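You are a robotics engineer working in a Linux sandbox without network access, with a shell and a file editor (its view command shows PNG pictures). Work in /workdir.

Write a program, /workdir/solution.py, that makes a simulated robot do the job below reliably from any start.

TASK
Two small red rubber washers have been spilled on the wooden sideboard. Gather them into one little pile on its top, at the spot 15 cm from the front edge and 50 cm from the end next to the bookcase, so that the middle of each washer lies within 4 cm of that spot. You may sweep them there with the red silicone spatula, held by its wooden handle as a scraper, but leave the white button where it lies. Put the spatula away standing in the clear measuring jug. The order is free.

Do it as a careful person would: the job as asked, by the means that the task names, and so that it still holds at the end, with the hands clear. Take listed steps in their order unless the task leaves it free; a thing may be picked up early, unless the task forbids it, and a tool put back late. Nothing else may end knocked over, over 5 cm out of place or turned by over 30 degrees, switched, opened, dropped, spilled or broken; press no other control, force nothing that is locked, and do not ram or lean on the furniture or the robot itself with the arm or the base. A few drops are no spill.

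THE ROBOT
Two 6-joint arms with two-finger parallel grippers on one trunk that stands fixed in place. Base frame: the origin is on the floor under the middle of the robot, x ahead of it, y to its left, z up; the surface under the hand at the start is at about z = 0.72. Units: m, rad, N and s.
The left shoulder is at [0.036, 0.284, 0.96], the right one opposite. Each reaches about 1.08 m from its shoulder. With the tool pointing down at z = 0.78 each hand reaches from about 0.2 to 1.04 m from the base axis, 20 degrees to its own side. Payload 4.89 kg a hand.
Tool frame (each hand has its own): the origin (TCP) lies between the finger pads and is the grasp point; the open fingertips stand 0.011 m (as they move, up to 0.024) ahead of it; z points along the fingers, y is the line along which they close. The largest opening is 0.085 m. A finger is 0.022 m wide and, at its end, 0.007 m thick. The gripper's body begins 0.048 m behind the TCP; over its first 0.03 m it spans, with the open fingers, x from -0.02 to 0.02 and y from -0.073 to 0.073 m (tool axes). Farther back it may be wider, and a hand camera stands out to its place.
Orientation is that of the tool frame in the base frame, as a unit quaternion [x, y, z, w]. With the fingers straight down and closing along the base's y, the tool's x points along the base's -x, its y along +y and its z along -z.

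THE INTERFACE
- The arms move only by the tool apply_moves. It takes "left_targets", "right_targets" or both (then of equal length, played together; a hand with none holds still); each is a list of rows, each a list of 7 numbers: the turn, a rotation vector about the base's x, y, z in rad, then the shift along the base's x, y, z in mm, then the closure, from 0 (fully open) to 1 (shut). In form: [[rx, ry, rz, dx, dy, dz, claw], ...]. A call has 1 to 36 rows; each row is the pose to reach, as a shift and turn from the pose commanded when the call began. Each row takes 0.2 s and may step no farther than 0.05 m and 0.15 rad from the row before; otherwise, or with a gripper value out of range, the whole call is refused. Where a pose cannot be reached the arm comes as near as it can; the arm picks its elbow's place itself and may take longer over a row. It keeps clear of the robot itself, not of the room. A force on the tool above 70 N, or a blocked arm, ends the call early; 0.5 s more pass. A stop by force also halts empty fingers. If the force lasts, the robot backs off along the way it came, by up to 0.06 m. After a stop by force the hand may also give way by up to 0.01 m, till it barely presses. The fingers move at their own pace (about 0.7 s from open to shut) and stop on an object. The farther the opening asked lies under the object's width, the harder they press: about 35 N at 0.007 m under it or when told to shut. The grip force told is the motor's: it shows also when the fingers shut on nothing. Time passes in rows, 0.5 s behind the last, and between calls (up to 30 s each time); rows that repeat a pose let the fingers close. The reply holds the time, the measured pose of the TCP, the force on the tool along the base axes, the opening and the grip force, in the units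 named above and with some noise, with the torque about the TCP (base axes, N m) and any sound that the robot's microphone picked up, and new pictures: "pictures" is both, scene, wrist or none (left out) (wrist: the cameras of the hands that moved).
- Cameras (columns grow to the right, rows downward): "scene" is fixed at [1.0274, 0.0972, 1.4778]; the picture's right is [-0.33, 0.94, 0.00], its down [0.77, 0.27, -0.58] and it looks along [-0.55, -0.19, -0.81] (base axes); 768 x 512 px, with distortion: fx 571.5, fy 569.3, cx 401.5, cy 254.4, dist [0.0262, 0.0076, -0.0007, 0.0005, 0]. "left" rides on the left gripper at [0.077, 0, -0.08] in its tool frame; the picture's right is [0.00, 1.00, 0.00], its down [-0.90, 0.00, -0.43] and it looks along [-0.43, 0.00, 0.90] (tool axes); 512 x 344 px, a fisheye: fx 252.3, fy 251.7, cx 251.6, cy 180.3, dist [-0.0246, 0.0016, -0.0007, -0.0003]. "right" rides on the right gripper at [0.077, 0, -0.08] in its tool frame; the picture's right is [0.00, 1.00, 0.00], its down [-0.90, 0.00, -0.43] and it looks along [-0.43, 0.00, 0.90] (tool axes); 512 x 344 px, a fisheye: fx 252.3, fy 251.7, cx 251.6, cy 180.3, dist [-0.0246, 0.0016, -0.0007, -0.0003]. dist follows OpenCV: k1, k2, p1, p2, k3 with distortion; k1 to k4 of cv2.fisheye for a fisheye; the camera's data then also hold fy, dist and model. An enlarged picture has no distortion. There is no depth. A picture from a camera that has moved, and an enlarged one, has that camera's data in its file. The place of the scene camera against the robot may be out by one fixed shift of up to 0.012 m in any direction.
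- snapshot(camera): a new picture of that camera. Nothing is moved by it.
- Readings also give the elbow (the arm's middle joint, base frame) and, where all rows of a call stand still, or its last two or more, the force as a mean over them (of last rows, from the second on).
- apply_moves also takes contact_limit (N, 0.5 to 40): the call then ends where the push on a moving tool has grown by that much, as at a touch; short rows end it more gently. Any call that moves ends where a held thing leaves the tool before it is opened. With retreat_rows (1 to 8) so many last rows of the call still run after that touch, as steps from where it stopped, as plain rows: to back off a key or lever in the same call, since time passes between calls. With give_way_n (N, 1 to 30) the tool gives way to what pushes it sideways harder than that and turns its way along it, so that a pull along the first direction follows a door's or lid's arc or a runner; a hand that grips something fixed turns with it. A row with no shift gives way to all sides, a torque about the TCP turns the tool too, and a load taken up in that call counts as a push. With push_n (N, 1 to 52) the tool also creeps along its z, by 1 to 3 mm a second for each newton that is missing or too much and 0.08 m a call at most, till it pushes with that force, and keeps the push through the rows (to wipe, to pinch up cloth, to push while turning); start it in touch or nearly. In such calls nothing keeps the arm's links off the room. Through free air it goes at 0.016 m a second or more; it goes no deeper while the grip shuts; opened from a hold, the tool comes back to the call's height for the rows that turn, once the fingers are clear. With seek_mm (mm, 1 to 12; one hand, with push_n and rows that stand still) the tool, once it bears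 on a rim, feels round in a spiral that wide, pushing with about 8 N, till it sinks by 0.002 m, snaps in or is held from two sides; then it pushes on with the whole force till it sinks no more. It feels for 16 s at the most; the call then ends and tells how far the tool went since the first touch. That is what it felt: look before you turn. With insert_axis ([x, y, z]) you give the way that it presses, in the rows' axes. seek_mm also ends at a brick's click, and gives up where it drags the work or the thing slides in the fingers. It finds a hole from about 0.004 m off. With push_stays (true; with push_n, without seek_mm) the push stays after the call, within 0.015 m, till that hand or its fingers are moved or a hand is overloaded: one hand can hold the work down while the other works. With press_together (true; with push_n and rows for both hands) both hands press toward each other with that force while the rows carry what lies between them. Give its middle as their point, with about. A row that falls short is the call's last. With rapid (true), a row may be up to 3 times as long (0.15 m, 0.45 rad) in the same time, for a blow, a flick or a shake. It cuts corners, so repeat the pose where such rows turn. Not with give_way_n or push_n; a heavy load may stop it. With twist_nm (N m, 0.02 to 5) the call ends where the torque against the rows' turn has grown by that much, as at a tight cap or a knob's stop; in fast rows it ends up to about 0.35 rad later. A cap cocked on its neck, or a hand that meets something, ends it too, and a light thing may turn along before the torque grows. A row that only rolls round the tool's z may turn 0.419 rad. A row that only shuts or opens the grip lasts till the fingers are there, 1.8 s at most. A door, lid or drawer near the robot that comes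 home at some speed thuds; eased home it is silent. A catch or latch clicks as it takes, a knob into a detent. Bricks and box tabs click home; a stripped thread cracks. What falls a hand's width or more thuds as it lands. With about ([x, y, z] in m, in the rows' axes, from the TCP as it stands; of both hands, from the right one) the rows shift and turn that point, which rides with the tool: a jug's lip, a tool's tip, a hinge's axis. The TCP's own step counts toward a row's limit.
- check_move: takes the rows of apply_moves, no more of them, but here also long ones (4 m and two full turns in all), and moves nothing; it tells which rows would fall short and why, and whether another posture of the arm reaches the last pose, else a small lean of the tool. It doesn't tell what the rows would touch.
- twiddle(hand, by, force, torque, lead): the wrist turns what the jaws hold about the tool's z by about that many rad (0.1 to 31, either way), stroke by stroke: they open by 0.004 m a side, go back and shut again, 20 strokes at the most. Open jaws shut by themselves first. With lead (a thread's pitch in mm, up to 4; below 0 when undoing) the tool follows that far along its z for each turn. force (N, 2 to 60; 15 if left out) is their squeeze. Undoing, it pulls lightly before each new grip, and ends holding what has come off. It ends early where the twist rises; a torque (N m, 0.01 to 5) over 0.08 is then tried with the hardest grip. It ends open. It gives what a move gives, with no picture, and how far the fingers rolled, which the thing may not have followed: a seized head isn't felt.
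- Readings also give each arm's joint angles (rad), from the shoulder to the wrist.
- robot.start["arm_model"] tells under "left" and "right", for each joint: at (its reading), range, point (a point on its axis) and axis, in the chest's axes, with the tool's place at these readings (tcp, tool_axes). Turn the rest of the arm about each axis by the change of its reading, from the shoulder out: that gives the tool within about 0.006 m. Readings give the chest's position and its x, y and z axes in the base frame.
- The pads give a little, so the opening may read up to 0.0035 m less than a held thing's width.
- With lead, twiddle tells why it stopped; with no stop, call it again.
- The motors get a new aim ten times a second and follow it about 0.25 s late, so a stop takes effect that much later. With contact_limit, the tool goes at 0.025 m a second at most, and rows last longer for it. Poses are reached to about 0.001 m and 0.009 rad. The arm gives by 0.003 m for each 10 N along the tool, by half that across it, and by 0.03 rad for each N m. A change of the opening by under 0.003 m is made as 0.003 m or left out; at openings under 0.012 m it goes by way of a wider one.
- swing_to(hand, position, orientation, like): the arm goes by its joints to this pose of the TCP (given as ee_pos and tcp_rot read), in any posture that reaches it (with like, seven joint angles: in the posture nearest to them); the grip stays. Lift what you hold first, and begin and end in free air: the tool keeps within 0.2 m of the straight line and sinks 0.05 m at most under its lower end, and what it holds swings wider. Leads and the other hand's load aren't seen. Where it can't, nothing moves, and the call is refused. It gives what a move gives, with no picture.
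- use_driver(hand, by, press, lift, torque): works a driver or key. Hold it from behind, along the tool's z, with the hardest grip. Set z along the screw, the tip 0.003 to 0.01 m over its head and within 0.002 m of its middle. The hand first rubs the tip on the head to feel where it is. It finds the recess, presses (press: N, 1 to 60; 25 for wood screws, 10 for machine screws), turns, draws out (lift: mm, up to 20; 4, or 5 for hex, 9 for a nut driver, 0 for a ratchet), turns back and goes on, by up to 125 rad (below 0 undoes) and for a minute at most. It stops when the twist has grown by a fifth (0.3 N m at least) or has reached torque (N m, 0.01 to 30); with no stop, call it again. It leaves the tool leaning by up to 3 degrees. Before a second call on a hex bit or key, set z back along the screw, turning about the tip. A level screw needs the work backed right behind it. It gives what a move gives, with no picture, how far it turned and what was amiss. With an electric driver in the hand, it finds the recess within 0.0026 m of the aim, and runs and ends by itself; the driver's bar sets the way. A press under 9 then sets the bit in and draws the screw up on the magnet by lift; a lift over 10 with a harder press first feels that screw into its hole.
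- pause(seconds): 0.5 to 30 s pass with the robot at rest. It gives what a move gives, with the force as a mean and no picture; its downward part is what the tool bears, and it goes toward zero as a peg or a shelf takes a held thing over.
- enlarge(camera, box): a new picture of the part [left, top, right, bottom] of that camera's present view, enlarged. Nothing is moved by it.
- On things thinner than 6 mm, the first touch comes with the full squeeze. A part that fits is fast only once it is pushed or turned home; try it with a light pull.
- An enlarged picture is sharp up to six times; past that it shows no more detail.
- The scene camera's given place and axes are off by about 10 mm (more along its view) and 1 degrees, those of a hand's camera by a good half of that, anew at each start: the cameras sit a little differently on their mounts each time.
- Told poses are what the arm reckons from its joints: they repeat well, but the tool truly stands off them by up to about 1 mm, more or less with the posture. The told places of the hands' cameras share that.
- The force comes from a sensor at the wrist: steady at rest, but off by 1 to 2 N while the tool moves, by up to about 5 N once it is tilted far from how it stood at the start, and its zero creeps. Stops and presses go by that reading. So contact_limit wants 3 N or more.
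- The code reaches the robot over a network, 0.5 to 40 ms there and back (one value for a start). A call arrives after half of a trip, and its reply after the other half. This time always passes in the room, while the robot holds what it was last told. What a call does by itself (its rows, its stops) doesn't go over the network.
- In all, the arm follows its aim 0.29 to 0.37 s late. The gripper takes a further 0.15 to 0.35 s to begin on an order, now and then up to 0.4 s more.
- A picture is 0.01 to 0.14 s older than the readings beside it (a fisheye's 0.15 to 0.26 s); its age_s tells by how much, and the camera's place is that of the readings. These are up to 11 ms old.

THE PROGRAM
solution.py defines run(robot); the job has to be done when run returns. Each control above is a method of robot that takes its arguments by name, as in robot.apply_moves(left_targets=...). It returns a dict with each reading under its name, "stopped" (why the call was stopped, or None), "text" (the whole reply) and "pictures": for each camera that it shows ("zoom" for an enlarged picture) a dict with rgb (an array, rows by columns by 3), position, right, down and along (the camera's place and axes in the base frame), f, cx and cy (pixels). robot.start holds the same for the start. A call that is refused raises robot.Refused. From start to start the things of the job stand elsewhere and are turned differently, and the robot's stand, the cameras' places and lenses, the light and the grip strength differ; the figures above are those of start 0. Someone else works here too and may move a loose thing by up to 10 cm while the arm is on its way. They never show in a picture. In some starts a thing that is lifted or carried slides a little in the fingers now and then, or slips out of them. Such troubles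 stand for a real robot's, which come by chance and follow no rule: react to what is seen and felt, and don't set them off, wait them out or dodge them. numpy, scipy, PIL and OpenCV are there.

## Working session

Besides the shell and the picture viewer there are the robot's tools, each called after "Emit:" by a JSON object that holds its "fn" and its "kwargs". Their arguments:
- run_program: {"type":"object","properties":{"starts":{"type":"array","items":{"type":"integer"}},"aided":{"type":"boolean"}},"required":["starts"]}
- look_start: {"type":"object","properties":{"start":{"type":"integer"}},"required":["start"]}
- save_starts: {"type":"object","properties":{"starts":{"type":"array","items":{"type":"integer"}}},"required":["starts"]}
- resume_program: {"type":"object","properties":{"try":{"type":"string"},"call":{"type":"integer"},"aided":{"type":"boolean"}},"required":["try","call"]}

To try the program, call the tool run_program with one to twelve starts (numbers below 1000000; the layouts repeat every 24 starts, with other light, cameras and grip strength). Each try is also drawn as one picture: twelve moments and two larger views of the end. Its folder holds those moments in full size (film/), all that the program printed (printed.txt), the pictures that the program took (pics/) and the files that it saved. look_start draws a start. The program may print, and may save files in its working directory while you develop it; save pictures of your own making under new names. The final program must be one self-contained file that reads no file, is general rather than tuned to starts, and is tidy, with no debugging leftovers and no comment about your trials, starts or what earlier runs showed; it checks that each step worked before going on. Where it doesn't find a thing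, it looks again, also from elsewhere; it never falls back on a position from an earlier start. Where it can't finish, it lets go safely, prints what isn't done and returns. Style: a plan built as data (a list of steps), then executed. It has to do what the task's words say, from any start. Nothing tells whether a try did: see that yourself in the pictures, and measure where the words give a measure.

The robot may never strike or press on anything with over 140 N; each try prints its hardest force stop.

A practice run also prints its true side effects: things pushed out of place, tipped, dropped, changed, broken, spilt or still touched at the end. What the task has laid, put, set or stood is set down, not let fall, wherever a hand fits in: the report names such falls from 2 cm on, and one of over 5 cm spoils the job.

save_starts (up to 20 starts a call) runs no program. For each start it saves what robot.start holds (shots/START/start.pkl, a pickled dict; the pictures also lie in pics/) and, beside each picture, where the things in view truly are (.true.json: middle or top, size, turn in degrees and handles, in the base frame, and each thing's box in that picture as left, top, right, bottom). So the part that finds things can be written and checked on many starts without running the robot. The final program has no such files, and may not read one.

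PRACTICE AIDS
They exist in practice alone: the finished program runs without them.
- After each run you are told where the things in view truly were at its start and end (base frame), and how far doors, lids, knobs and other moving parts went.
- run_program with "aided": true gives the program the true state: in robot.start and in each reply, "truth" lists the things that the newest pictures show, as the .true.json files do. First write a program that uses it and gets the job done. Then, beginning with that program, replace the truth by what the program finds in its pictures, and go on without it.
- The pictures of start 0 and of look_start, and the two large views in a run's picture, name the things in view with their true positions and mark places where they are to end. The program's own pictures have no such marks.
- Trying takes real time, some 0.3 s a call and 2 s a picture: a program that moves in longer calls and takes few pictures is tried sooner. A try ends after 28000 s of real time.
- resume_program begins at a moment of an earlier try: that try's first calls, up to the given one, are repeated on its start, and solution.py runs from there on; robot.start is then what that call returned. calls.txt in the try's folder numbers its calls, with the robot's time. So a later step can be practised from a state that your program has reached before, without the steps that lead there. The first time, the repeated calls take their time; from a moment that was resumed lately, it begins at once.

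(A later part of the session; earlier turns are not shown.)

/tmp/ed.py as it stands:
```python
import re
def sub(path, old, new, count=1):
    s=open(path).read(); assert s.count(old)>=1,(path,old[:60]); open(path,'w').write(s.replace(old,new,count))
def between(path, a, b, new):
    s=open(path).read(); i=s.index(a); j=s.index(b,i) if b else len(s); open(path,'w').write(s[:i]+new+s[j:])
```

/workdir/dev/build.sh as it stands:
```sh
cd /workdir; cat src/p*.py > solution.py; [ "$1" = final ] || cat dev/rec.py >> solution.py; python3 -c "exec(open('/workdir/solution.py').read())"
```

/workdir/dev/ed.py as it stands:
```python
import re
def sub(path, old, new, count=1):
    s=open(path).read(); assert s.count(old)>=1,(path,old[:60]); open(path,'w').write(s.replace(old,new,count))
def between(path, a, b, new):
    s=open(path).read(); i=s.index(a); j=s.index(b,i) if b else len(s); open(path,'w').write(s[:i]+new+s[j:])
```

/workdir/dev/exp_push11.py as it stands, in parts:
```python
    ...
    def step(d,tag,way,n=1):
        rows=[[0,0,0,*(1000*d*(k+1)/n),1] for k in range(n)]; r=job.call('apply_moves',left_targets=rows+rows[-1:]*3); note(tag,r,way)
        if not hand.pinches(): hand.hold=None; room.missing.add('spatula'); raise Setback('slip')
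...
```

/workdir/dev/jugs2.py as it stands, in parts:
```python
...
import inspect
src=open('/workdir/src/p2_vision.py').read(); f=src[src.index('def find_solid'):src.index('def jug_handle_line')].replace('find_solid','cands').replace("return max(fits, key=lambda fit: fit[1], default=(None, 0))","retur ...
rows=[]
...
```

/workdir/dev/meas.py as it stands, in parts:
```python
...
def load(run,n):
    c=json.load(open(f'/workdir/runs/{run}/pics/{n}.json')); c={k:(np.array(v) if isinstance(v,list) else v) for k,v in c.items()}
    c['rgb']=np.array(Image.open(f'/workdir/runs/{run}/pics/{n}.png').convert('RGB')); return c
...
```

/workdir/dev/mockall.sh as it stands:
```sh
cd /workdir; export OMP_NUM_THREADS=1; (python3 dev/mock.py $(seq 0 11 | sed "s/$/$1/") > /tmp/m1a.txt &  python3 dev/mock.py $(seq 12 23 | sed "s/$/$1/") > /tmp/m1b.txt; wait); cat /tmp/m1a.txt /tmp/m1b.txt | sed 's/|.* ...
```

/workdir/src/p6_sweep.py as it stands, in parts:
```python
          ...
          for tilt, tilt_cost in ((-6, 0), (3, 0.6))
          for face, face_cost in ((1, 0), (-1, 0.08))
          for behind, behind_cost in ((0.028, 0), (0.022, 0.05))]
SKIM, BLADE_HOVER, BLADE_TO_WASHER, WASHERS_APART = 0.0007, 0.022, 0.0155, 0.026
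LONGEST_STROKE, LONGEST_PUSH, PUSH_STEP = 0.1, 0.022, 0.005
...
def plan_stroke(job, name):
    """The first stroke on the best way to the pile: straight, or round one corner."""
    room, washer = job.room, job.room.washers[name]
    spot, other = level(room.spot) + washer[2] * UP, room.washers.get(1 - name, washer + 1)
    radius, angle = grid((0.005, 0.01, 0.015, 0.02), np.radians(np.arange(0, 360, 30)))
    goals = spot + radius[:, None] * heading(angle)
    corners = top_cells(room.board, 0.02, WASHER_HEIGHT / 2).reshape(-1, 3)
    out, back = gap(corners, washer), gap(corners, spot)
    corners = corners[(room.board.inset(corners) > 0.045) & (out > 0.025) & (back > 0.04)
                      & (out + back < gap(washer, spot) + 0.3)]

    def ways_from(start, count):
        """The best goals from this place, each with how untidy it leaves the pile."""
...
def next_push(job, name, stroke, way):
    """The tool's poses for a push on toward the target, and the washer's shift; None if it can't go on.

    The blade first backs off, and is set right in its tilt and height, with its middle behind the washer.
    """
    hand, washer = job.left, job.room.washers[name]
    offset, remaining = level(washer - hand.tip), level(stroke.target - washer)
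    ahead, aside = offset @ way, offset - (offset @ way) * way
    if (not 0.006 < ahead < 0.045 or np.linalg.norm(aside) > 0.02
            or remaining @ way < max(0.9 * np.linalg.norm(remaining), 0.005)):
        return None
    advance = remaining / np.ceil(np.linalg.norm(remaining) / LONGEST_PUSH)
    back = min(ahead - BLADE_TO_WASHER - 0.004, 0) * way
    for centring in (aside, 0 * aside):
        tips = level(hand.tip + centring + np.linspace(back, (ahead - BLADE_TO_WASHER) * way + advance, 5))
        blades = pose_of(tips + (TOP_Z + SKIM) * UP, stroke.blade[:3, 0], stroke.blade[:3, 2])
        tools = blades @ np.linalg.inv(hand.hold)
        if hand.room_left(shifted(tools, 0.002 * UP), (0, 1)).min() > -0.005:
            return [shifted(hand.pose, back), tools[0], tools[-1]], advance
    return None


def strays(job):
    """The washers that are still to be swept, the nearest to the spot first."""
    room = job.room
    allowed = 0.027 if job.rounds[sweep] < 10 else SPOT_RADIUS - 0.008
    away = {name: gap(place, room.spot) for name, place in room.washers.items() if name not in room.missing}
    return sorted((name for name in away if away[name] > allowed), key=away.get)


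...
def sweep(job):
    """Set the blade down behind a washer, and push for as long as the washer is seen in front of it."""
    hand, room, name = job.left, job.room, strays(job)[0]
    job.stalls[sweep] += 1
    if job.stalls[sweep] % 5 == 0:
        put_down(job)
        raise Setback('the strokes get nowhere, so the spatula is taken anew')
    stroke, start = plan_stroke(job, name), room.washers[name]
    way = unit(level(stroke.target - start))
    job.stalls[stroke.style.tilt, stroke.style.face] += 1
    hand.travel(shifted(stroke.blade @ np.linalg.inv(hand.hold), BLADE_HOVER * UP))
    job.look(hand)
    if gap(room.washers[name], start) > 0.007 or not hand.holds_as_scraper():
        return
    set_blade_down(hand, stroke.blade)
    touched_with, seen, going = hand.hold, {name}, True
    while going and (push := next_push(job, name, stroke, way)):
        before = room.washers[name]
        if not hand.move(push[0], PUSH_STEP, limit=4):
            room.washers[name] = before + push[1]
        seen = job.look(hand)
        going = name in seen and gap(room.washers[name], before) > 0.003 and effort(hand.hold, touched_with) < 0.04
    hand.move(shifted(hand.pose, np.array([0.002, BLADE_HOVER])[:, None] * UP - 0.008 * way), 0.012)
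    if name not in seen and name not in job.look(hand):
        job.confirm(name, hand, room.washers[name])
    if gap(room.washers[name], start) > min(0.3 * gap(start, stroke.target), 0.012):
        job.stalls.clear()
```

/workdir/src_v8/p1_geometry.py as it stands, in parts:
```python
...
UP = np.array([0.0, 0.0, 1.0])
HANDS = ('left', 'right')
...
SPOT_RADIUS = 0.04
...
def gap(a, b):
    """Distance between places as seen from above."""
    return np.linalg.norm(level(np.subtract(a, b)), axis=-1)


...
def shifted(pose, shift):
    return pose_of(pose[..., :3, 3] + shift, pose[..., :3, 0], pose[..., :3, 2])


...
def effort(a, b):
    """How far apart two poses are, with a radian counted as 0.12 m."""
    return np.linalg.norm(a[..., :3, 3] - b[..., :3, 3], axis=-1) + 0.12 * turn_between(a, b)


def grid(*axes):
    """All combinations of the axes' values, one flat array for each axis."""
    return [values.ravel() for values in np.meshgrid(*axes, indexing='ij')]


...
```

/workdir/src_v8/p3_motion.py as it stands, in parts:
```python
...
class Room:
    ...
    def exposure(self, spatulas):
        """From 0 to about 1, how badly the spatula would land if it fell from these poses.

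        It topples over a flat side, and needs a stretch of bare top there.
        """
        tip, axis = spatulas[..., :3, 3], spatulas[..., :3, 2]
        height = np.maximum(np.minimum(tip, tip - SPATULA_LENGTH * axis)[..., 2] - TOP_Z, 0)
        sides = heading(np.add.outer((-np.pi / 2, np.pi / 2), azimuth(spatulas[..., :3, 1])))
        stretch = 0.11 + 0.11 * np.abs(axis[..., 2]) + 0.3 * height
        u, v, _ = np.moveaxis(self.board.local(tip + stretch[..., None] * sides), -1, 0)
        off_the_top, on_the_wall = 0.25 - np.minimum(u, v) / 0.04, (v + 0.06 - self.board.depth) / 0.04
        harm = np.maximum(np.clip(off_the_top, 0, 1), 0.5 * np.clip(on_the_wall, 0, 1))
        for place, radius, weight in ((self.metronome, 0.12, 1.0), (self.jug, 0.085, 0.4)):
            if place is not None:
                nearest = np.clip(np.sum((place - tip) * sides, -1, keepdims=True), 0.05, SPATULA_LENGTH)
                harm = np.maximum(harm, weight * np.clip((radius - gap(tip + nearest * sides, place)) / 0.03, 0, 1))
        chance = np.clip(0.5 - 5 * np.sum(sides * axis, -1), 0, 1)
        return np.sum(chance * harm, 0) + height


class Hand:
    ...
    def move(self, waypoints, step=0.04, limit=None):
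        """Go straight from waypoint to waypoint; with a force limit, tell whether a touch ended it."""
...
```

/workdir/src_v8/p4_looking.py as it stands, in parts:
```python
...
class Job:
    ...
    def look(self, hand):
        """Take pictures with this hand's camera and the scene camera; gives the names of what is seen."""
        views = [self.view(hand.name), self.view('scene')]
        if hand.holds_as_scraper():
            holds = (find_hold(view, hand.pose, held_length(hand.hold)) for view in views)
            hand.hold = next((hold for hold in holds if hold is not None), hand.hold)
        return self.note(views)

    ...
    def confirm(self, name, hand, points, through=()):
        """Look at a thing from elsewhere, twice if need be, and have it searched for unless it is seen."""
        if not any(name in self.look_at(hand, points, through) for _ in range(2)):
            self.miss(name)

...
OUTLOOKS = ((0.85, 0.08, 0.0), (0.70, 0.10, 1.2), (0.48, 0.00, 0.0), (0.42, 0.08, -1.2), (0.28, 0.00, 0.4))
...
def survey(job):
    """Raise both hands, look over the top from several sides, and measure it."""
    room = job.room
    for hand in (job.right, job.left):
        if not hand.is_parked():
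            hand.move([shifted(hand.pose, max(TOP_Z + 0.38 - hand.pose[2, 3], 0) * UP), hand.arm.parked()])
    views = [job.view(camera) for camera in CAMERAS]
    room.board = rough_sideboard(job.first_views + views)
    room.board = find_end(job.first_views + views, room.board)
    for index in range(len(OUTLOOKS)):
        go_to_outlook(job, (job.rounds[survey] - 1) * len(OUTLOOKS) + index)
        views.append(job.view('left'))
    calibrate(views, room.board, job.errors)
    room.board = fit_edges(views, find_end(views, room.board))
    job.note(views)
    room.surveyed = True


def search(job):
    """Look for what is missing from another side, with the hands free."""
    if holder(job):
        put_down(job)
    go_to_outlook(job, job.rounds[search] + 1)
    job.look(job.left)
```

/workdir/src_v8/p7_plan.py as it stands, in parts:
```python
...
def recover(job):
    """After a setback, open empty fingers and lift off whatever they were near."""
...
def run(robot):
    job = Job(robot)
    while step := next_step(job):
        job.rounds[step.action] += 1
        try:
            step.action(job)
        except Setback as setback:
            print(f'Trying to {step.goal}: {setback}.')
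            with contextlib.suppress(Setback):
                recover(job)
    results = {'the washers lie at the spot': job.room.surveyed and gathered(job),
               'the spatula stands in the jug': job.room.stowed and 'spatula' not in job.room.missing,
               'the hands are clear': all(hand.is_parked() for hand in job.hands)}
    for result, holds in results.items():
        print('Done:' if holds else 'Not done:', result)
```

```bash
cd /workdir && cp -r src src_v9 && cat > /tmp/e10.py <<'EOF'
exec(open('/workdir/dev/ed.py').read())
P3,P4,P5,P6,P7=['/workdir/src/'+n+'.py' for n in ('p3_motion','p4_looking','p5_spatula','p6_sweep','p7_plan')]
sub(P3,"""        for place, radius, weight in ((self.metronome, 0.12, 1.0), (self.jug, 0.085, 0.4)):
""","""        for place, radius, weight in ((self.metronome, 0.12, 1.0), (self.jug, 0.085, 0.4), (self.button, 0.045, 0.4)):
""")
sub(P4,"(job.rounds[survey] - 1) * len(OUTLOOKS)","job.rounds[survey] * len(OUTLOOKS)")
sub(P4,"job.rounds[search] + 1)","job.rounds[search] + 2)")
sub(P7,"""        job.rounds[step.action] += 1
        try:
            step.action(job)
        except Setback as setback:
            print(f'Trying to {step.goal}: {setback}.')
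            with contextlib.suppress(Setback):
                recover(job)
""","""        try:
            step.action(job)
        except Exception as setback:  # whatever went wrong, the spatula still has to be put away
            print(f'Trying to {step.goal}: {setback}.')
            with contextlib.suppress(Setback):
                recover(job)
        job.rounds[step.action] += 1
""")
sub(P6,"((1, 0), (-1, 0.08))","((1, 0), (-1, 0.2))")
sub(P6,"grid((0.005, 0.01, 0.015, 0.02),","grid((0.004, 0.008, 0.012, 0.016),")
sub(P6,"max(0.9 * np.linalg.norm(remaining), 0.005)","max(0.9 * np.linalg.norm(remaining), 0.004)")
sub(P6,"allowed = 0.027 if job.rounds[sweep] < 10 else SPOT_RADIUS - 0.008","allowed = 0.026 if job.rounds[sweep] < 16 else SPOT_RADIUS - 0.008")
between(P6,"    touched_with, seen, going","    if gap(room.washers[name], start) > min",'''    touched_with, unseen, going = hand.hold, 0, True
    while going and (push := next_push(job, name, stroke, way)):
        before = room.washers[name]
        if not hand.move(push[0], PUSH_STEP, limit=4):
            room.washers[name] = before + push[1]
        unseen = 0 if name in job.look(hand) else unseen + 1
        going = unseen < 3 and gap(room.washers[name], before) > 0.003 and effort(hand.hold, touched_with) < 0.04
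    hand.move(shifted(hand.pose, np.array([0.002, BLADE_HOVER])[:, None] * UP - 0.008 * way), 0.012)
    if name not in job.look(hand):
        job.confirm(name, hand, room.washers[name])
''')
sub(P6,"Set the blade down behind a washer, and push for as long as the washer is seen in front of it.","Set the blade down behind a washer, push for as long as it goes along, and look where it has come to.")
EOF
python3 /tmp/e10.py && sh dev/build.sh && sh dev/mockall.sh "" 130
```

```text
0 188s hold 107 risk 3 trav1.6 travJ0.9 cpu 11| -6b -6b jug | [13, 12] 
1 226s hold 145 risk 3 trav2.1 travJ0.6 cpu 8| -6b -6f -6b jug | [12, 16] 
2 247s hold 170 risk 3 trav1.4 travJ0.7 cpu 4| -6f -6b -6f -6f jug | [8, 16] 
3 272s hold 208 risk 2 trav1.1 swee0.5 travJ0.6 cpu 4| -6b -6f -6f -6b jug | [15, 15] 
4 228s hold 150 risk 2 trav0.7 travJ1.0 cpu 3| -6b -6f -6b jug | [19, 12] 
5 266s hold 202 risk 3 trav1.4 travJ0.7 cpu 4| -6b -6f -6b jug | [16, 13] 
6 186s hold 120 risk 3 trav0.6 travJ1.5 cpu 4| -6b -6b jug | [17, 12] 
7 183s hold 104 risk 3 trav2.2 travJ0.5 cpu 4| -6b -6b jug | [16, 13] 
8 200s hold 124 risk 2 trav1.0 travJ0.8 cpu 6| -6b -6b jug | [8, 16] 
9 214s hold 134 risk 3 trav1.0 travJ0.9 cpu 5| -6b -6f -6f jug | [15, 13] 
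10 189s hold 110 risk 2 trav1.1 travJ0.7 cpu 2| -6b -6b jug | [16, 8] 
11 172s hold 93 risk 7 swee5.1 travJ1.1 cpu 3| -6b -6f jug | [18, 16] 
12 206s hold 141 risk 2 trav0.8 cpu 3| -6b -6f -6f -6f jug | [16, 17] 
13 278s hold 210 risk 3 trav1.0 swee0.5 travJ1.0 cpu 5| -6b -6f -6f -6b jug | [13, 19] 
14 268s hold 200 risk 4 trav1.4 swee0.5 travJ2.4 cpu 7| -6f -6b -6f -6f jug | [17, 15] 
15 229s hold 160 risk 2 trav0.5 travJ1.2 cpu 4| -6b -6f -6b jug | [14, 10] 
16 201s hold 136 risk 3 trav1.1 travJ1.8 cpu 3| -6b -6b -6f jug | [16, 12] 
17 210s hold 146 risk 2 trav1.1 travJ0.5 cpu 3| -6b -6f -6b jug | [16, 14] 
18 251s hold 172 risk 2 trav1.0 travJ0.8 cpu 3| -6f -6b -6f -6b jug | [16, 12] 
19 241s hold 174 risk 2 trav0.9 travJ0.8 cpu 4| -6b -6f -6f -6b jug | [16, 15] 
20 225s hold 147 risk 2 trav0.6 travJ0.9 cpu 3| -6b -6f -6f jug | [15, 13] 
21 198s hold 133 risk 2 trav0.9 travJ0.6 cpu 3| -6f -6f jug | [16, 12] 
22 303s hold 225 risk 5 trav2.5 swee0.5 travJ1.7 cpu 5| -6b -6f* -6f -6f jug | [15, 15] 
23 228s hold 165 risk 4 trav2.3 travJ1.2 cpu 4| -6b -6f -6f -6b jug | [12, 13] 
```

```bash
cd /workdir && cat > dev/times.py <<'EOF'
exec(open('/workdir/dev/lib.py').read())
tot=Counter(); cnt=Counter(); sl=Counter(); N=0
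for run in sys.argv[1:]:
    log=pickle.load(open(f'{run}/log.pkl','rb')); t=0; N+=1
    for n,k,r in log[1:]:
        if 'clock' not in r: continue
        dt=r['clock']-t; t=r['clock']; H=r['state']['holds']
        if all(h is None for h in H): key='free'
        else: key='>'.join(x for x in r['stack'] if x not in('<genexpr>','move'))+('!' if 'contact_limit' in k else '')
        tot[key]+=dt; cnt[key]+=1
        if n=='apply_moves' and any(h is not None and r[f'{x}_grip_width']<.005 for h,x in zip(H,HANDS)): sl[key]+=1
for k,v in tot.most_common(): print('%-55s %5.1fs %4.1f calls  slips %d'%(k,v/N,cnt[k]/N,sl[k]))
EOF
OMP_NUM_THREADS=1 python3 dev/times.py runs/034_start*
```

```text
free                                                    114.2s 37.8 calls  slips 0
sweep!                                                   53.4s 16.1 calls  slips 2
sweep>travel                                             31.1s  7.7 calls  slips 4
sweep>set_blade_down!                                    24.0s  5.8 calls  slips 0
sweep                                                    13.1s  5.6 calls  slips 0
take_spatula>lay_down>travel                             11.1s  2.6 calls  slips 3
stand_in_jug!                                             9.5s  1.8 calls  slips 0
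stand_in_jug>travel                                       9.1s  1.4 calls  slips 1
take_spatula>pick_up                                      6.4s  3.8 calls  slips 2
sweep>confirm>look_at>travel                              5.5s  2.2 calls  slips 0
take_spatula>lay_down!                                    5.4s  1.6 calls  slips 0
stand_in_jug>confirm>look_at>travel                       4.8s  1.1 calls  slips 1
take_spatula>put_down>lay_down>travel                     1.4s  0.2 calls  slips 0
take_spatula>put_down>lay_down!                           0.6s  0.2 calls  slips 0
```

Emit:
{"fn": "run_program", "kwargs": {"starts": [156,157,158,159,160,161,162,163,164,165,166,167], "aided": false}}

```text
start 156: the program ran to its end; ended at 300 s after 174 calls; force stops 0; side effects: none; picture: runs/035_start156/film.png
truly, at the start (base frame, m): tap washer middle [0.621, -0.168, 0.722], turned -54.0 degrees; teak sideboard top top [0.971, 0.019, 0.72], turned -135.0 degrees; tap washer middle [0.786, -0.009, 0.722], turned 31.0 degrees; silicone spatula middle [0.799, 0.102, 0.726], turned -130.0 degrees; metronome rod middle [0.486, -0.373, 0.855], turned to 0.0 degrees (shut -32.0, open 32.0); metronome middle [0.53, -0.417, 0.825], turned -135.0 degrees; metronome catch middle [0.481, -0.368, 0.782], slid to 0.0 (shut 0.0, open 0.04); coat button middle [0.699, -0.362, 0.722], turned 45.0 degrees; top teak sideboard drawer middle [0.551, -0.306, 0.597], slid to 0.0 (shut 0.0, open 0.338); measuring jug middle [0.928, -0.117, 0.792], turned -127.0 degrees
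truly, at the end (base frame, m): tap washer middle [0.699, -0.158, 0.722], turned -80.0 degrees; teak sideboard top top [0.971, 0.019, 0.72], turned -135.0 degrees; tap washer middle [0.714, -0.13, 0.722], turned 23.0 degrees; silicone spatula middle [0.927, -0.065, 0.845], turned -76.0 degrees; book middle [0.338, -0.687, 1.216], turned -135.0 degrees
truly, parts that move: metronome rod turns from -32 (shut) to 32 (open) degrees: 0 at the start, 0 to 0 on the way, 0 at the end; metronome catch slides from 0 (shut) to 40 (open) mm: 0 at the start, 0 to 0 on the way, 0 at the end; top teak sideboard drawer slides from 0 (shut) to 338 (open) mm: 0 at the start, 0 to 0 on the way, 0 at the end; record player tone arm turns from 0 (shut) to 44 (open) degrees: 0 at the start, 0 to 0 on the way, 0 at the end; right teak sideboard door turns from 0 (shut) to 108 (open) degrees: 0 at the start, 0 to 0 on the way, 0 at the end; middle teak sideboard drawer slides from 0 (shut) to 338 (open) mm: 0 at the start, 0 to 0 on the way, 0 at the end; metronome key turns from 0 (shut) to 360 (open) degrees: 0 at the start, 0 to 0 on the way, 0 at the end
Trying to sweep the washers together at the spot: the spatula slipped out of the fingers.
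Done: the washers lie at the spot
Done: the spatula stands in the jug
Done: the hands are clear

start 157: the program ran to its end; ended at 357 s after 222 calls; force stops 0; side effects: none; picture: runs/035_start157/film.png
truly, at the start (base frame, m): tap washer middle [0.353, -0.402, 0.722], turned 130.0 degrees; teak sideboard top top [0.971, 0.019, 0.72], turned -135.0 degrees; tap washer middle [0.628, -0.13, 0.722], turned 93.0 degrees; silicone spatula middle [0.732, -0.073, 0.726], turned -45.0 degrees; water jug top [0.938, 0.104, 0.724], turned -115.0 degrees; metronome rod middle [0.486, -0.373, 0.855], turned to 0.0 degrees (shut -32.0, open 32.0); metronome middle [0.53, -0.417, 0.825], turned -135.0 degrees; metronome catch middle [0.481, -0.368, 0.782], slid to 0.0 (shut 0.0, open 0.04); metronome key middle [0.476, -0.471, 0.75], turned to 0.0 degrees (shut 0.0, open 360.0); coat button middle [0.665, -0.395, 0.722], turned 45.0 degrees; measuring jug middle [0.931, 0.091, 0.792], turned -115.0 degrees
truly, at the end (base frame, m): tap washer middle [0.695, -0.153, 0.722], turned 139.0 degrees; teak sideboard top top [0.971, 0.019, 0.72], turned -135.0 degrees; tap washer middle [0.703, -0.131, 0.722], turned 102.0 degrees; silicone spatula middle [0.911, 0.085, 0.837], turned 40.0 degrees; water jug top [0.938, 0.104, 0.724], turned -115.0 degrees; book middle [0.338, -0.687, 1.216], turned -135.0 degrees
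truly, parts that move: metronome rod turns from -32 (shut) to 32 (open) degrees: 0 at the start, 0 to 0 on the way, 0 at the end; metronome catch slides from 0 (shut) to 40 (open) mm: 0 at the start, 0 to 0 on the way, 0 at the end; metronome key turns from 0 (shut) to 360 (open) degrees: 0 at the start, 0 to 0 on the way, 0 at the end; record player tone arm turns from 0 (shut) to 44 (open) degrees: 0 at the start, 0 to 0 on the way, 0 at the end; top teak sideboard drawer slides from 0 (shut) to 338 (open) mm: 0 at the start, 0 to 0 on the way, 0 at the end; right teak sideboard door turns from 0 (shut) to 108 (open) degrees: 0 at the start, 0 to 0 on the way, 0 at the end; middle teak sideboard drawer slides from 0 (shut) to 338 (open) mm: 0 at the start, 0 to 0 on the way, 0 at the end
Trying to stand the spatula in the jug: the spatula slipped out of the fingers.
Done: the washers lie at the spot
Done: the spatula stands in the jug
Done: the hands are clear

start 158: the program ran to its end; ended at 254 s after 155 calls; force stops 0; side effects: none; picture: runs/035_start158/film.png
truly, at the start (base frame, m): tap washer middle [0.503, -0.272, 0.722], turned -38.0 degrees; teak sideboard top top [0.971, 0.019, 0.72], turned -135.0 degrees; tap washer middle [0.786, -0.013, 0.722], turned 21.0 degrees; silicone spatula middle [0.912, 0.007, 0.726], turned 135.0 degrees; water jug top [0.919, 0.186, 0.724], turned 52.0 degrees; metronome rod middle [0.486, -0.373, 0.855], turned to 0.0 degrees (shut -32.0, open 32.0); coat button middle [0.771, -0.29, 0.722], turned 45.0 degrees; metronome middle [0.53, -0.417, 0.825], turned -135.0 degrees; metronome catch middle [0.481, -0.368, 0.782], slid to 0.0 (shut 0.0, open 0.04); measuring jug middle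 [0.928, 0.197, 0.792], turned 52.0 degrees; top teak sideboard drawer middle [0.551, -0.306, 0.597], slid to 0.0 (shut 0.0, open 0.338)
truly, at the end (base frame, m): tap washer middle [0.702, -0.15, 0.722], turned -39.0 degrees; teak sideboard top top [0.971, 0.019, 0.72], turned -135.0 degrees; tap washer middle [0.728, -0.132, 0.722], turned 27.0 degrees; silicone spatula middle [0.882, 0.165, 0.843], turned 30.0 degrees; book middle [0.338, -0.687, 1.216], turned -135.0 degrees
truly, parts that move: metronome rod turns from -32 (shut) to 32 (open) degrees: 0 at the start, 0 to 0 on the way, 0 at the end; metronome catch slides from 0 (shut) to 40 (open) mm: 0 at the start, 0 to 0 on the way, 0 at the end; top teak sideboard drawer slides from 0 (shut) to 338 (open) mm: 0 at the start, 0 to 0 on the way, 0 at the end; record player tone arm turns from 0 (shut) to 44 (open) degrees: 0 at the start, 0 to 0 on the way, 0 at the end; right teak sideboard door turns from 0 (shut) to 108 (open) degrees: 0 at the start, 0 to 0 on the way, 0 at the end; metronome key turns from 0 (shut) to 360 (open) degrees: 0 at the start, 0 to 0 on the way, 0 at the end
Done: the washers lie at the spot
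Done: the spatula stands in the jug
Done: the hands are clear

start 159: the program ran to its end; ended at 332 s after 196 calls; force stops 0; side effects: none; picture: runs/035_start159/film.png
truly, at the start (base frame, m): tap washer middle [0.558, -0.193, 0.722], turned -141.0 degrees; teak sideboard top top [0.935, -0.016, 0.72], turned -135.0 degrees; tap washer middle [0.809, 0.058, 0.722], turned 106.0 degrees; silicone spatula middle [0.739, -0.08, 0.726], turned -44.0 degrees; water jug top [0.988, -0.005, 0.724], turned -66.0 degrees; metronome rod middle [0.451, -0.409, 0.855], turned to 0.0 degrees (shut -32.0, open 32.0); coat button middle [0.688, -0.373, 0.722], turned 45.0 degrees; metronome middle [0.495, -0.453, 0.825], turned -135.0 degrees; metronome catch middle [0.445, -0.403, 0.782], slid to 0.0 (shut 0.0, open 0.04); top teak sideboard drawer middle [0.516, -0.342, 0.597], slid to 0.0 (shut 0.0, open 0.338)
truly, at the end (base frame, m): tap washer middle [0.663, -0.182, 0.722], turned -116.0 degrees; teak sideboard top top [0.935, -0.016, 0.72], turned -135.0 degrees; tap washer middle [0.674, -0.161, 0.722], turned 102.0 degrees; silicone spatula middle [0.946, -0.009, 0.844], turned 3.0 degrees; water jug top [0.988, -0.005, 0.724], turned -66.0 degrees
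truly, parts that move: metronome rod turns from -32 (shut) to 32 (open) degrees: 0 at the start, 0 to 0 on the way, 0 at the end; metronome catch slides from 0 (shut) to 40 (open) mm: 0 at the start, 0 to 0 on the way, 0 at the end; top teak sideboard drawer slides from 0 (shut) to 338 (open) mm: 0 at the start, 0 to 0 on the way, 0 at the end; record player tone arm turns from 0 (shut) to 44 (open) degrees: 0 at the start, 0 to 0 on the way, 0 at the end; right teak sideboard door turns from 0 (shut) to 108 (open) degrees: 0 at the start, 0 to 0 on the way, 0 at the end; metronome key turns from 0 (shut) to 360 (open) degrees: 0 at the start, 0 to 0 on the way, 0 at the end; middle teak sideboard drawer slides from 0 (shut) to 338 (open) mm: 0 at the start, 0 to 0 on the way, 0 at the end
Trying to stand the spatula in the jug: the spatula slipped out of the fingers.
Trying to stand the spatula in the jug: the spatula slipped out of the fingers.
Done: the washers lie at the spot
Done: the spatula stands in the jug
Done: the hands are clear

start 160: the program ran to its end; ended at 211 s after 136 calls; force stops 0; side effects: none; picture: runs/035_start160/film.png
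truly, at the start (base frame, m): tap washer middle [0.554, -0.24, 0.722], turned -114.0 degrees; teak sideboard top top [0.935, -0.016, 0.72], turned -135.0 degrees; tap washer middle [0.62, -0.145, 0.722], turned 108.0 degrees; silicone spatula middle [0.76, -0.145, 0.726], turned 135.0 degrees; water jug top [0.828, -0.04, 0.724], turned -28.0 degrees; metronome rod middle [0.451, -0.409, 0.855], turned to 0.0 degrees (shut -32.0, open 32.0); metronome middle [0.495, -0.453, 0.825], turned -135.0 degrees; metronome catch middle [0.445, -0.403, 0.782], slid to 0.0 (shut 0.0, open 0.04); coat button middle [0.619, -0.442, 0.722], turned 45.0 degrees; top teak sideboard drawer middle [0.516, -0.342, 0.597], slid to 0.0 (shut 0.0, open 0.338); measuring jug middle [0.841, -0.047, 0.792], turned -28.0 degrees
truly, at the end (base frame, m): tap washer middle [0.662, -0.186, 0.722], turned -108.0 degrees; teak sideboard top top [0.935, -0.016, 0.72], turned -135.0 degrees; tap washer middle [0.665, -0.162, 0.722], turned 105.0 degrees; silicone spatula middle [0.787, -0.066, 0.854], turned 27.0 degrees; water jug top [0.828, -0.04, 0.724], turned -28.0 degrees
truly, parts that move: metronome rod turns from -32 (shut) to 32 (open) degrees: 0 at the start, 0 to 0 on the way, 0 at the end; metronome catch slides from 0 (shut) to 40 (open) mm: 0 at the start, 0 to 0 on the way, 0 at the end; top teak sideboard drawer slides from 0 (shut) to 338 (open) mm: 0 at the start, 0 to 0 on the way, 0 at the end; record player tone arm turns from 0 (shut) to 44 (open) degrees: 0 at the start, 0 to 0 on the way, 0 at the end; metronome key turns from 0 (shut) to 360 (open) degrees: 0 at the start, 0 to 0 on the way, 0 at the end; right teak sideboard door turns from 0 (shut) to 108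 (open) degrees: 0 at the start, 0 to 0 on the way, 0 at the end; middle teak sideboard drawer slides from 0 (shut) to 338 (open) mm: 0 at the start, 0 to 0 on the way, 0 at the end
Trying to take the spatula by its handle: the spatula slipped out of the fingers.
Trying to stand the spatula in the jug: the spatula is not where it was.
Done: the washers lie at the spot
Done: the spatula stands in the jug
Done: the hands are clear

start 161: the program ran to its end; ended at 205 s after 120 calls; force stops 0; side effects: none; picture: runs/035_start161/film.png
truly, at the start (base frame, m): tap washer middle [0.533, -0.233, 0.722], turned -46.0 degrees; teak sideboard top top [0.971, 0.019, 0.72], turned -135.0 degrees; tap washer middle [0.701, -0.054, 0.722], turned 162.0 degrees; silicone spatula middle [0.769, -0.014, 0.726], turned 132.0 degrees; water jug top [1.009, 0.058, 0.724], turned -152.0 degrees; metronome rod middle [0.486, -0.373, 0.855], turned to 0.0 degrees (shut -32.0, open 32.0); metronome middle [0.53, -0.417, 0.825], turned -135.0 degrees; metronome catch middle [0.481, -0.368, 0.782], slid to 0.0 (shut 0.0, open 0.04); coat button middle [0.704, -0.357, 0.722], turned 45.0 degrees; metronome key middle [0.476, -0.471, 0.75], turned to 0.0 degrees (shut 0.0, open 360.0); measuring jug middle [0.996, 0.052, 0.792], turned -152.0 degrees; top teak sideboard drawer middle [0.551, -0.306, 0.597], slid to 0.0 (shut 0.0, open 0.338)
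truly, at the end (base frame, m): tap washer middle [0.707, -0.149, 0.722], turned -46.0 degrees; teak sideboard top top [0.971, 0.019, 0.72], turned -135.0 degrees; tap washer middle [0.727, -0.125, 0.722], turned 171.0 degrees; silicone spatula middle [0.971, 0.043, 0.844], turned 24.0 degrees; book middle [0.338, -0.687, 1.216], turned -135.0 degrees
truly, parts that move: metronome rod turns from -32 (shut) to 32 (open) degrees: 0 at the start, 0 to 0 on the way, 0 at the end; metronome catch slides from 0 (shut) to 40 (open) mm: 0 at the start, 0 to 0 on the way, 0 at the end; metronome key turns from 0 (shut) to 360 (open) degrees: 0 at the start, 0 to 0 on the way, 0 at the end; top teak sideboard drawer slides from 0 (shut) to 338 (open) mm: 0 at the start, 0 to 0 on the way, 0 at the end; record player tone arm turns from 0 (shut) to 44 (open) degrees: 0 at the start, 0 to 0 on the way, 0 at the end; right teak sideboard door turns from 0 (shut) to 108 (open) degrees: 0 at the start, 0 to 0 on the way, 0 at the end
Done: the washers lie at the spot
Done: the spatula stands in the jug
Done: the hands are clear

start 162: the program ran to its end; ended at 262 s after 98 calls; force stops 0; side effects: none; picture: runs/035_start162/film.png
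truly, at the start (base frame, m): tap washer middle [0.568, -0.188, 0.722], turned 7.0 degrees; teak sideboard top top [1.006, 0.054, 0.72], turned -135.0 degrees; tap washer middle [0.778, 0.035, 0.722], turned 139.0 degrees; silicone spatula middle [0.935, -0.012, 0.726], turned -147.0 degrees; metronome rod middle [0.522, -0.338, 0.855], turned to 0.0 degrees (shut -32.0, open 32.0); metronome catch middle [0.516, -0.332, 0.782], slid to 0.0 (shut 0.0, open 0.04); metronome middle [0.566, -0.382, 0.825], turned -135.0 degrees; metronome key middle [0.512, -0.436, 0.75], turned to 0.0 degrees (shut 0.0, open 360.0); top teak sideboard drawer middle [0.587, -0.271, 0.597], slid to 0.0 (shut 0.0, open 0.338); coat button middle [0.831, -0.23, 0.722], turned 45.0 degrees
truly, at the end (base frame, m): tap washer middle [0.568, -0.188, 0.722], turned 7.0 degrees; teak sideboard top top [1.006, 0.054, 0.72], turned -135.0 degrees; tap washer middle [0.778, 0.035, 0.722], turned 139.0 degrees; silicone spatula middle [0.882, 0.003, 0.727], turned -121.0 degrees; water jug top [1.062, 0.242, 0.724], turned 144.0 degrees; book middle [0.374, -0.651, 1.216], turned -135.0 degrees; book middle [0.364, -0.675, 1.215], turned -135.0 degrees; book middle [0.346, -0.685, 1.219], turned -135.0 degrees
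truly, parts that move: metronome rod turns from -32 (shut) to 32 (open) degrees: 0 at the start, 0 to 0 on the way, 0 at the end; metronome catch slides from 0 (shut) to 40 (open) mm: 0 at the start, 0 to 0 on the way, 0 at the end; metronome key turns from 0 (shut) to 360 (open) degrees: 0 at the start, 0 to 0 on the way, 0 at the end; top teak sideboard drawer slides from 0 (shut) to 338 (open) mm: 0 at the start, 0 to 0 on the way, 0 at the end; record player tone arm turns from 0 (shut) to 44 (open) degrees: 0 at the start, 0 to 0 on the way, 0 at the end; right teak sideboard door turns from 0 (shut) to 108 (open) degrees: 0 at the start, 0 to 0 on the way, 0 at the end
Trying to take the spatula by its handle: the spatula slipped out of the fingers.
Not done: the washers lie at the spot
Not done: the spatula stands in the jug
Done: the hands are clear

start 163: the program ran to its end; ended at 316 s after 193 calls; force stops 0; side effects: none; picture: runs/035_start163/film.png
truly, at the start (base frame, m): tap washer middle [0.522, -0.236, 0.722], turned -63.0 degrees; teak sideboard top top [1.006, 0.054, 0.72], turned -135.0 degrees; tap washer middle [0.765, 0.004, 0.722], turned 67.0 degrees; silicone spatula middle [0.94, 0.139, 0.726], turned -56.0 degrees; metronome rod middle [0.522, -0.338, 0.855], turned to 0.0 degrees (shut -32.0, open 32.0); metronome catch middle [0.516, -0.332, 0.782], slid to 0.0 (shut 0.0, open 0.04); metronome middle [0.566, -0.382, 0.825], turned -135.0 degrees; metronome key middle [0.512, -0.436, 0.75], turned to 0.0 degrees (shut 0.0, open 360.0); coat button middle [0.826, -0.235, 0.722], turned 45.0 degrees; top teak sideboard drawer middle [0.587, -0.271, 0.597], slid to 0.0 (shut 0.0, open 0.338)
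truly, at the end (base frame, m): tap washer middle [0.726, -0.114, 0.722], turned -51.0 degrees; teak sideboard top top [1.006, 0.054, 0.72], turned -135.0 degrees; tap washer middle [0.763, -0.098, 0.722], turned 83.0 degrees; silicone spatula middle [1.036, 0.223, 0.839], turned 35.0 degrees; book middle [0.374, -0.651, 1.216], turned -135.0 degrees; book middle [0.364, -0.675, 1.215], turned -135.0 degrees; book middle [0.346, -0.685, 1.219], turned -135.0 degrees
truly, parts that move: metronome rod turns from -32 (shut) to 32 (open) degrees: 0 at the start, 0 to 0 on the way, 0 at the end; metronome catch slides from 0 (shut) to 40 (open) mm: 0 at the start, 0 to 0 on the way, 0 at the end; metronome key turns from 0 (shut) to 360 (open) degrees: 0 at the start, 0 to 0 on the way, 0 at the end; top teak sideboard drawer slides from 0 (shut) to 338 (open) mm: 0 at the start, 0 to 0 on the way, 0 at the end; record player tone arm turns from 0 (shut) to 44 (open) degrees: 0 at the start, 0 to 0 on the way, 0 at the end; right teak sideboard door turns from 0 (shut) to 108 (open) degrees: 0 at the start, 0 to 0 on the way, 0 at the end
Trying to stand the spatula in the jug: the spatula slipped out of the fingers.
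Done: the washers lie at the spot
Done: the spatula stands in the jug
Done: the hands are clear

start 164: the program ran to its end; ended at 384 s after 226 calls; force stops 0; side effects: none; picture: runs/035_start164/film.png
truly, at the start (base frame, m): tap washer middle [0.505, -0.274, 0.722], turned -40.0 degrees; teak sideboard top top [0.971, 0.019, 0.72], turned -135.0 degrees; tap washer middle [0.683, -0.085, 0.722], turned -67.0 degrees; silicone spatula middle [0.782, -0.201, 0.726], turned -131.0 degrees; water jug top [1.049, 0.21, 0.724], turned 154.0 degrees; metronome rod middle [0.486, -0.373, 0.855], turned to 0.0 degrees (shut -32.0, open 32.0); metronome middle [0.53, -0.417, 0.825], turned -135.0 degrees; metronome catch middle [0.481, -0.368, 0.782], slid to 0.0 (shut 0.0, open 0.04); metronome key middle [0.476, -0.471, 0.75], turned to 0.0 degrees (shut 0.0, open 360.0); coat button middle [0.651, -0.41, 0.722], turned 45.0 degrees; top teak sideboard drawer middle [0.551, -0.306, 0.597], slid to 0.0 (shut 0.0, open 0.338)
truly, at the end (base frame, m): tap washer middle [0.691, -0.147, 0.722], turned -19.0 degrees; teak sideboard top top [0.971, 0.019, 0.72], turned -135.0 degrees; tap washer middle [0.715, -0.164, 0.722], turned -96.0 degrees; silicone spatula middle [1.01, 0.186, 0.85], turned 35.0 degrees; book middle [0.338, -0.687, 1.216], turned -135.0 degrees
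truly, parts that move: metronome rod turns from -32 (shut) to 32 (open) degrees: 0 at the start, 0 to 0 on the way, 0 at the end; metronome catch slides from 0 (shut) to 40 (open) mm: 0 at the start, 0 to 0 on the way, 0 at the end; metronome key turns from 0 (shut) to 360 (open) degrees: 0 at the start, 0 to 0 on the way, 0 at the end; top teak sideboard drawer slides from 0 (shut) to 338 (open) mm: 0 at the start, 0 to 0 on the way, 0 at the end; record player tone arm turns from 0 (shut) to 44 (open) degrees: 0 at the start, 0 to 0 on the way, 0 at the end; middle teak sideboard drawer slides from 0 (shut) to 338 (open) mm: 0 at the start, 0 to 0 on the way, 0 at the end; right teak sideboard door turns from 0 (shut) to 108 (open) degrees: 0 at the start, 0 to 0 on the way, 0 at the end; record player platter turns from 0 (shut) to 360 (open) degrees: 0 at the start, 0 to 0 on the way, 0 at the end
Trying to stand the spatula in the jug: the spatula slipped out of the fingers.
Trying to stand the spatula in the jug: the spatula slipped out of the fingers.
Trying to stand the spatula in the jug: the spatula slipped out of the fingers.
Done: the washers lie at the spot
Done: the spatula stands in the jug
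Done: the hands are clear

start 165: the program ran to its end; ended at 378 s after 196 calls; force stops 0; side effects: none; picture: runs/035_start165/film.png
truly, at the start (base frame, m): tap washer middle [0.536, 0.202, 0.722], turned 153.0 degrees; teak sideboard top top [0.673, 0.7, 0.72], turned -90.0 degrees; tap washer middle [0.554, 0.301, 0.722], turned 145.0 degrees; silicone spatula middle [0.536, 0.579, 0.726], turned -139.0 degrees; water jug top [0.796, 0.743, 0.724], turned -64.0 degrees; metronome rod middle [0.608, 0.08, 0.855], turned to 0.0 degrees (shut -32.0, open 32.0); metronome catch middle [0.6, 0.08, 0.782], slid to 0.0 (shut 0.0, open 0.04); metronome middle [0.67, 0.08, 0.825], turned -90.0 degrees; metronome key middle [0.67, 0.004, 0.75], turned to 0.0 degrees (shut 0.0, open 360.0); coat button middle [0.75, 0.209, 0.722], turned 90.0 degrees; top teak sideboard drawer middle [0.606, 0.173, 0.597], slid to 0.0 (shut 0.0, open 0.338); measuring jug middle [0.802, 0.73, 0.792], turned -64.0 degrees
truly, at the end (base frame, m): tap washer middle [0.59, 0.38, 0.722], turned 127.0 degrees; teak sideboard top top [0.673, 0.7, 0.72], turned -90.0 degrees; tap washer middle [0.614, 0.397, 0.722], turned 140.0 degrees; silicone spatula middle [0.766, 0.783, 0.848], turned -52.0 degrees; water jug top [0.796, 0.743, 0.724], turned -64.0 degrees; book middle [0.725, -0.246, 1.216], turned -90.0 degrees; book middle [0.729, -0.29, 1.219], turned -90.0 degrees; book middle [0.735, -0.269, 1.215], turned -90.0 degrees; book middle [0.732, -0.218, 1.221], turned -90.0 degrees; book middle [0.729, -0.346, 1.208], turned -90.0 degrees; book middle [0.734, -0.314, 1.21], turned -90.0 degrees; book middle [0.728, -0.38, 1.218], turned -90.0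 degrees; book middle [0.731, -0.406, 1.21], turned -90.0 degrees; book middle [0.728, -0.43, 1.212], turned -90.0 degrees; book middle [0.729, -0.453, 1.215], turned -90.0 degrees; book middle [0.737, -0.458, 1.543], turned -90.0 degrees
truly, parts that move: metronome rod turns from -32 (shut) to 32 (open) degrees: 0 at the start, 0 to 0 on the way, 0 at the end; metronome catch slides from 0 (shut) to 40 (open) mm: 0 at the start, 0 to 0 on the way, 0 at the end; metronome key turns from 0 (shut) to 360 (open) degrees: 0 at the start, 0 to 0 on the way, 0 at the end; top teak sideboard drawer slides from 0 (shut) to 338 (open) mm: 0 at the start, 0 to 0 on the way, 0 at the end; right teak sideboard door turns from 0 (shut) to 108 (open) degrees: 0 at the start, 0 to 0 on the way, 0 at the end; record player tone arm turns from 0 (shut) to 44 (open) degrees: 0 at the start, 0 to 0 on the way, 0 at the end
Trying to sweep the washers together at the spot: the spatula slipped out of the fingers.
Trying to stand the spatula in the jug: the spatula slipped out of the fingers.
Trying to take the spatula by its handle: the spatula slipped out of the fingers.
Done: the washers lie at the spot
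Done: the spatula stands in the jug
Done: the hands are clear

start 166: the program ran to its end; ended at 231 s after 133 calls; force stops 0; side effects: bowl scraper on the floor; picture: runs/035_start166/film.png
truly, at the start (base frame, m): tap washer middle [0.347, -0.456, 0.722], turned 109.0 degrees; teak sideboard top top [0.971, 0.019, 0.72], turned -135.0 degrees; tap washer middle [0.626, -0.15, 0.722], turned -26.0 degrees; silicone spatula middle [0.851, -0.177, 0.726], turned 82.0 degrees; water jug top [1.024, 0.044, 0.724], turned -118.0 degrees; metronome rod middle [0.486, -0.373, 0.855], turned to 0.0 degrees (shut -32.0, open 32.0); metronome middle [0.53, -0.417, 0.825], turned -135.0 degrees; metronome catch middle [0.481, -0.368, 0.782], slid to 0.0 (shut 0.0, open 0.04); metronome key middle [0.476, -0.471, 0.75], turned to 0.0 degrees (shut 0.0, open 360.0); coat button middle [0.692, -0.369, 0.722], turned 45.0 degrees; top teak sideboard drawer middle [0.551, -0.306, 0.597], slid to 0.0 (shut 0.0, open 0.338); measuring jug middle [1.017, 0.031, 0.792], turned -118.0 degrees
truly, at the end (base frame, m): tap washer middle [0.347, -0.456, 0.722], turned 109.0 degrees; tap washer middle [0.712, -0.134, 0.722], turned -17.0 degrees; silicone spatula middle [0.103, -0.683, 0.101], turned 144.0 degrees; water jug top [1.024, 0.044, 0.724], turned -118.0 degrees; book middle [0.338, -0.687, 1.216], turned -135.0 degrees
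truly, parts that move: metronome rod turns from -32 (shut) to 32 (open) degrees: 0 at the start, 0 to 0 on the way, 0 at the end; metronome catch slides from 0 (shut) to 40 (open) mm: 0 at the start, 0 to 0 on the way, 0 at the end; metronome key turns from 0 (shut) to 360 (open) degrees: 0 at the start, 0 to 0 on the way, 0 at the end; top teak sideboard drawer slides from 0 (shut) to 338 (open) mm: 0 at the start, 0 to 0 on the way, 0 at the end; record player tone arm turns from 0 (shut) to 44 (open) degrees: 0 at the start, 0 to 0 on the way, 0 at the end; right teak sideboard door turns from 0 (shut) to 108 (open) degrees: 0 at the start, 0 to 0 on the way, 0 at the end
Trying to sweep the washers together at the spot: the spatula slipped out of the fingers.
Not done: the washers lie at the spot
Not done: the spatula stands in the jug
Done: the hands are clear

start 167: the program ran to its end; ended at 211 s after 129 calls; force stops 0; side effects: none; picture: runs/035_start167/film.png
truly, at the start (base frame, m): tap washer middle [0.549, -0.228, 0.722], turned 45.0 degrees; teak sideboard top top [1.042, 0.09, 0.72], turned -135.0 degrees; tap washer middle [0.762, -0.016, 0.722], turned 45.0 degrees; silicone spatula middle [0.714, -0.093, 0.726], turned 130.0 degrees; water jug top [0.934, 0.153, 0.724], turned 34.0 degrees; metronome rod middle [0.557, -0.302, 0.855], turned to 0.0 degrees (shut -32.0, open 32.0); metronome catch middle [0.552, -0.297, 0.782], slid to 0.0 (shut 0.0, open 0.04); metronome middle [0.601, -0.346, 0.825], turned -135.0 degrees; metronome key middle [0.547, -0.4, 0.75], turned to 0.0 degrees (shut 0.0, open 360.0); coat button middle [0.747, -0.313, 0.722], turned 45.0 degrees; measuring jug middle [0.946, 0.162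, 0.792], turned 34.0 degrees; top teak sideboard drawer middle [0.622, -0.235, 0.597], slid to 0.0 (shut 0.0, open 0.338)
truly, at the end (base frame, m): tap washer middle [0.756, -0.069, 0.722], turned 61.0 degrees; teak sideboard top top [1.042, 0.09, 0.72], turned -135.0 degrees; tap washer middle [0.792, -0.058, 0.722], turned 58.0 degrees; silicone spatula middle [0.894, 0.136, 0.841], turned 30.0 degrees; book middle [0.409, -0.616, 1.216], turned -135.0 degrees; book middle [0.4, -0.639, 1.215], turned -135.0 degrees; book middle [0.381, -0.65, 1.219], turned -135.0 degrees; book middle [0.368, -0.67, 1.21], turned -135.0 degrees; book middle [0.341, -0.69, 1.208], turned -135.0 degrees
truly, parts that move: metronome rod turns from -32 (shut) to 32 (open) degrees: 0 at the start, 0 to 0 on the way, 0 at the end; metronome catch slides from 0 (shut) to 40 (open) mm: 0 at the start, 0 to 0 on the way, 0 at the end; metronome key turns from 0 (shut) to 360 (open) degrees: 0 at the start, 0 to 0 on the way, 0 at the end; top teak sideboard drawer slides from 0 (shut) to 338 (open) mm: 0 at the start, 0 to 0 on the way, 0 at the end; middle teak sideboard drawer slides from 0 (shut) to 338 (open) mm: 0 at the start, 0 to 0 on the way, 0 at the end
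Done: the washers lie at the spot
Done: the spatula stands in the jug
Done: the hands are clear
```

```bash
cd /workdir; OMP_NUM_THREADS=1 python3 dev/show.py 035_start162 18 45 | cut -c1-130; OMP_NUM_THREADS=1 python3 dev/show.py 035_start166 55 80 | cut -c1-130; python3 - <<'EOF'
import pickle
log=pickle.load(open('/workdir/runs/035_start162/log.pkl','rb'))
print([ (i,r['state']['missing']) for i,(n,k,r) in enumerate(log) if 'state' in r and i%6==0])
EOF
```

```text
18 take_spat>pick_up>look l 
20 take_spat>pick_up>open_to r t41 [138  41 660]  w46 F1 
21 take_spat>pick_up>travel>park l t47 [ 542 -364  660]  w46 F0 
22 take_spat>pick_up>travel r t52 [693 215 127]  w46 F1 
23 take_spat>pick_up>look r 
25 take_spat>pick_up r t54 [693 212  58]  w46 F1 
26 take_spat>pick_up r t56 [692 212  26]  w46 F1 
27 take_spat>pick_up>open_to r t58 [692 213  26]  w16 F1 
28 take_spat>pick_up r t60 [692 212  61] tip[574 186  41] w16 F0 
29 take_spat>lay_down>travel r t61 [643 149  62] tip[538 211  53] w0 F1 stopped in row
30 recover>open_to r t63 [644 149  62]  w46 F1 
31 search>go_to_out>travel>park r t68 [138  41 660]  w46 F1 
32 search>go_to_out>travel l t72 [480  -1 330]  w46 F1 
33 search>look l 
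35 take_spat>pick_up>travel l t78 [709 160  62]  w46 F1 
36 take_spat>pick_up>look l 
38 take_spat>pick_up>travel>park l t84 [ 542 -364  660]  w46 F0 
39 take_spat>pick_up>travel r t90 [666 170  60]  w46 F1 
40 take_spat>pick_up>look r 
42 take_spat>pick_up>travel>park r t96 [137  41 660]  w46 F1 
43 take_spat>pick_up>travel l t101 [668 168  63]  w46 F1 
44 take_spat>pick_up>look l 
55 sweep l t117 [501 141 228] tip[484 128   1] w17 F2 
56 sweep>look l 
58 sweep l t121 [505 145 228] tip[486 134   1] w17 F2 
59 sweep>look l 
61 sweep l t124 [516 151 228] tip[499 137   1] w17 F1 
62 sweep>look l 
64 sweep l t126 [510 147 250] tip[491 133  23] w17 F3 
65 sweep>look l 
67 sweep>travel l t136 [346  81 251] tip[305  82  27] w17 F1 
68 sweep>travel l t139 [166  32 250] tip[137  40  24] w0 F2 stopped in row
69 recover>open_to l t141 [165  32 250]  w46 F1 
70 search>go_to_out>travel l t144 [480   1 330]  w46 F1 
71 search>look l 
73 search>go_to_out>travel l t148 [420  81 330]  w46 F0 
74 search>look l 
76 search>go_to_out>travel l t152 [293 -57 330]  w46 F1 
77 search>look l 
79 search>go_to_out>travel l t157 [856  30 329]  w46 F1 
80 search>look l 
[(6, {0, 1, 'jug', 'spatula'}), (12, {0, 1, 'jug', 'spatula'}), (18, set()), (24, set()), (30, {'spatula'}), (36, set()), (42, set()), (48, set()), (54, set()), (60, set()), (66, set()), (72, set()), (78, set()), (84, set()), (90, set()), (96, set())]
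```

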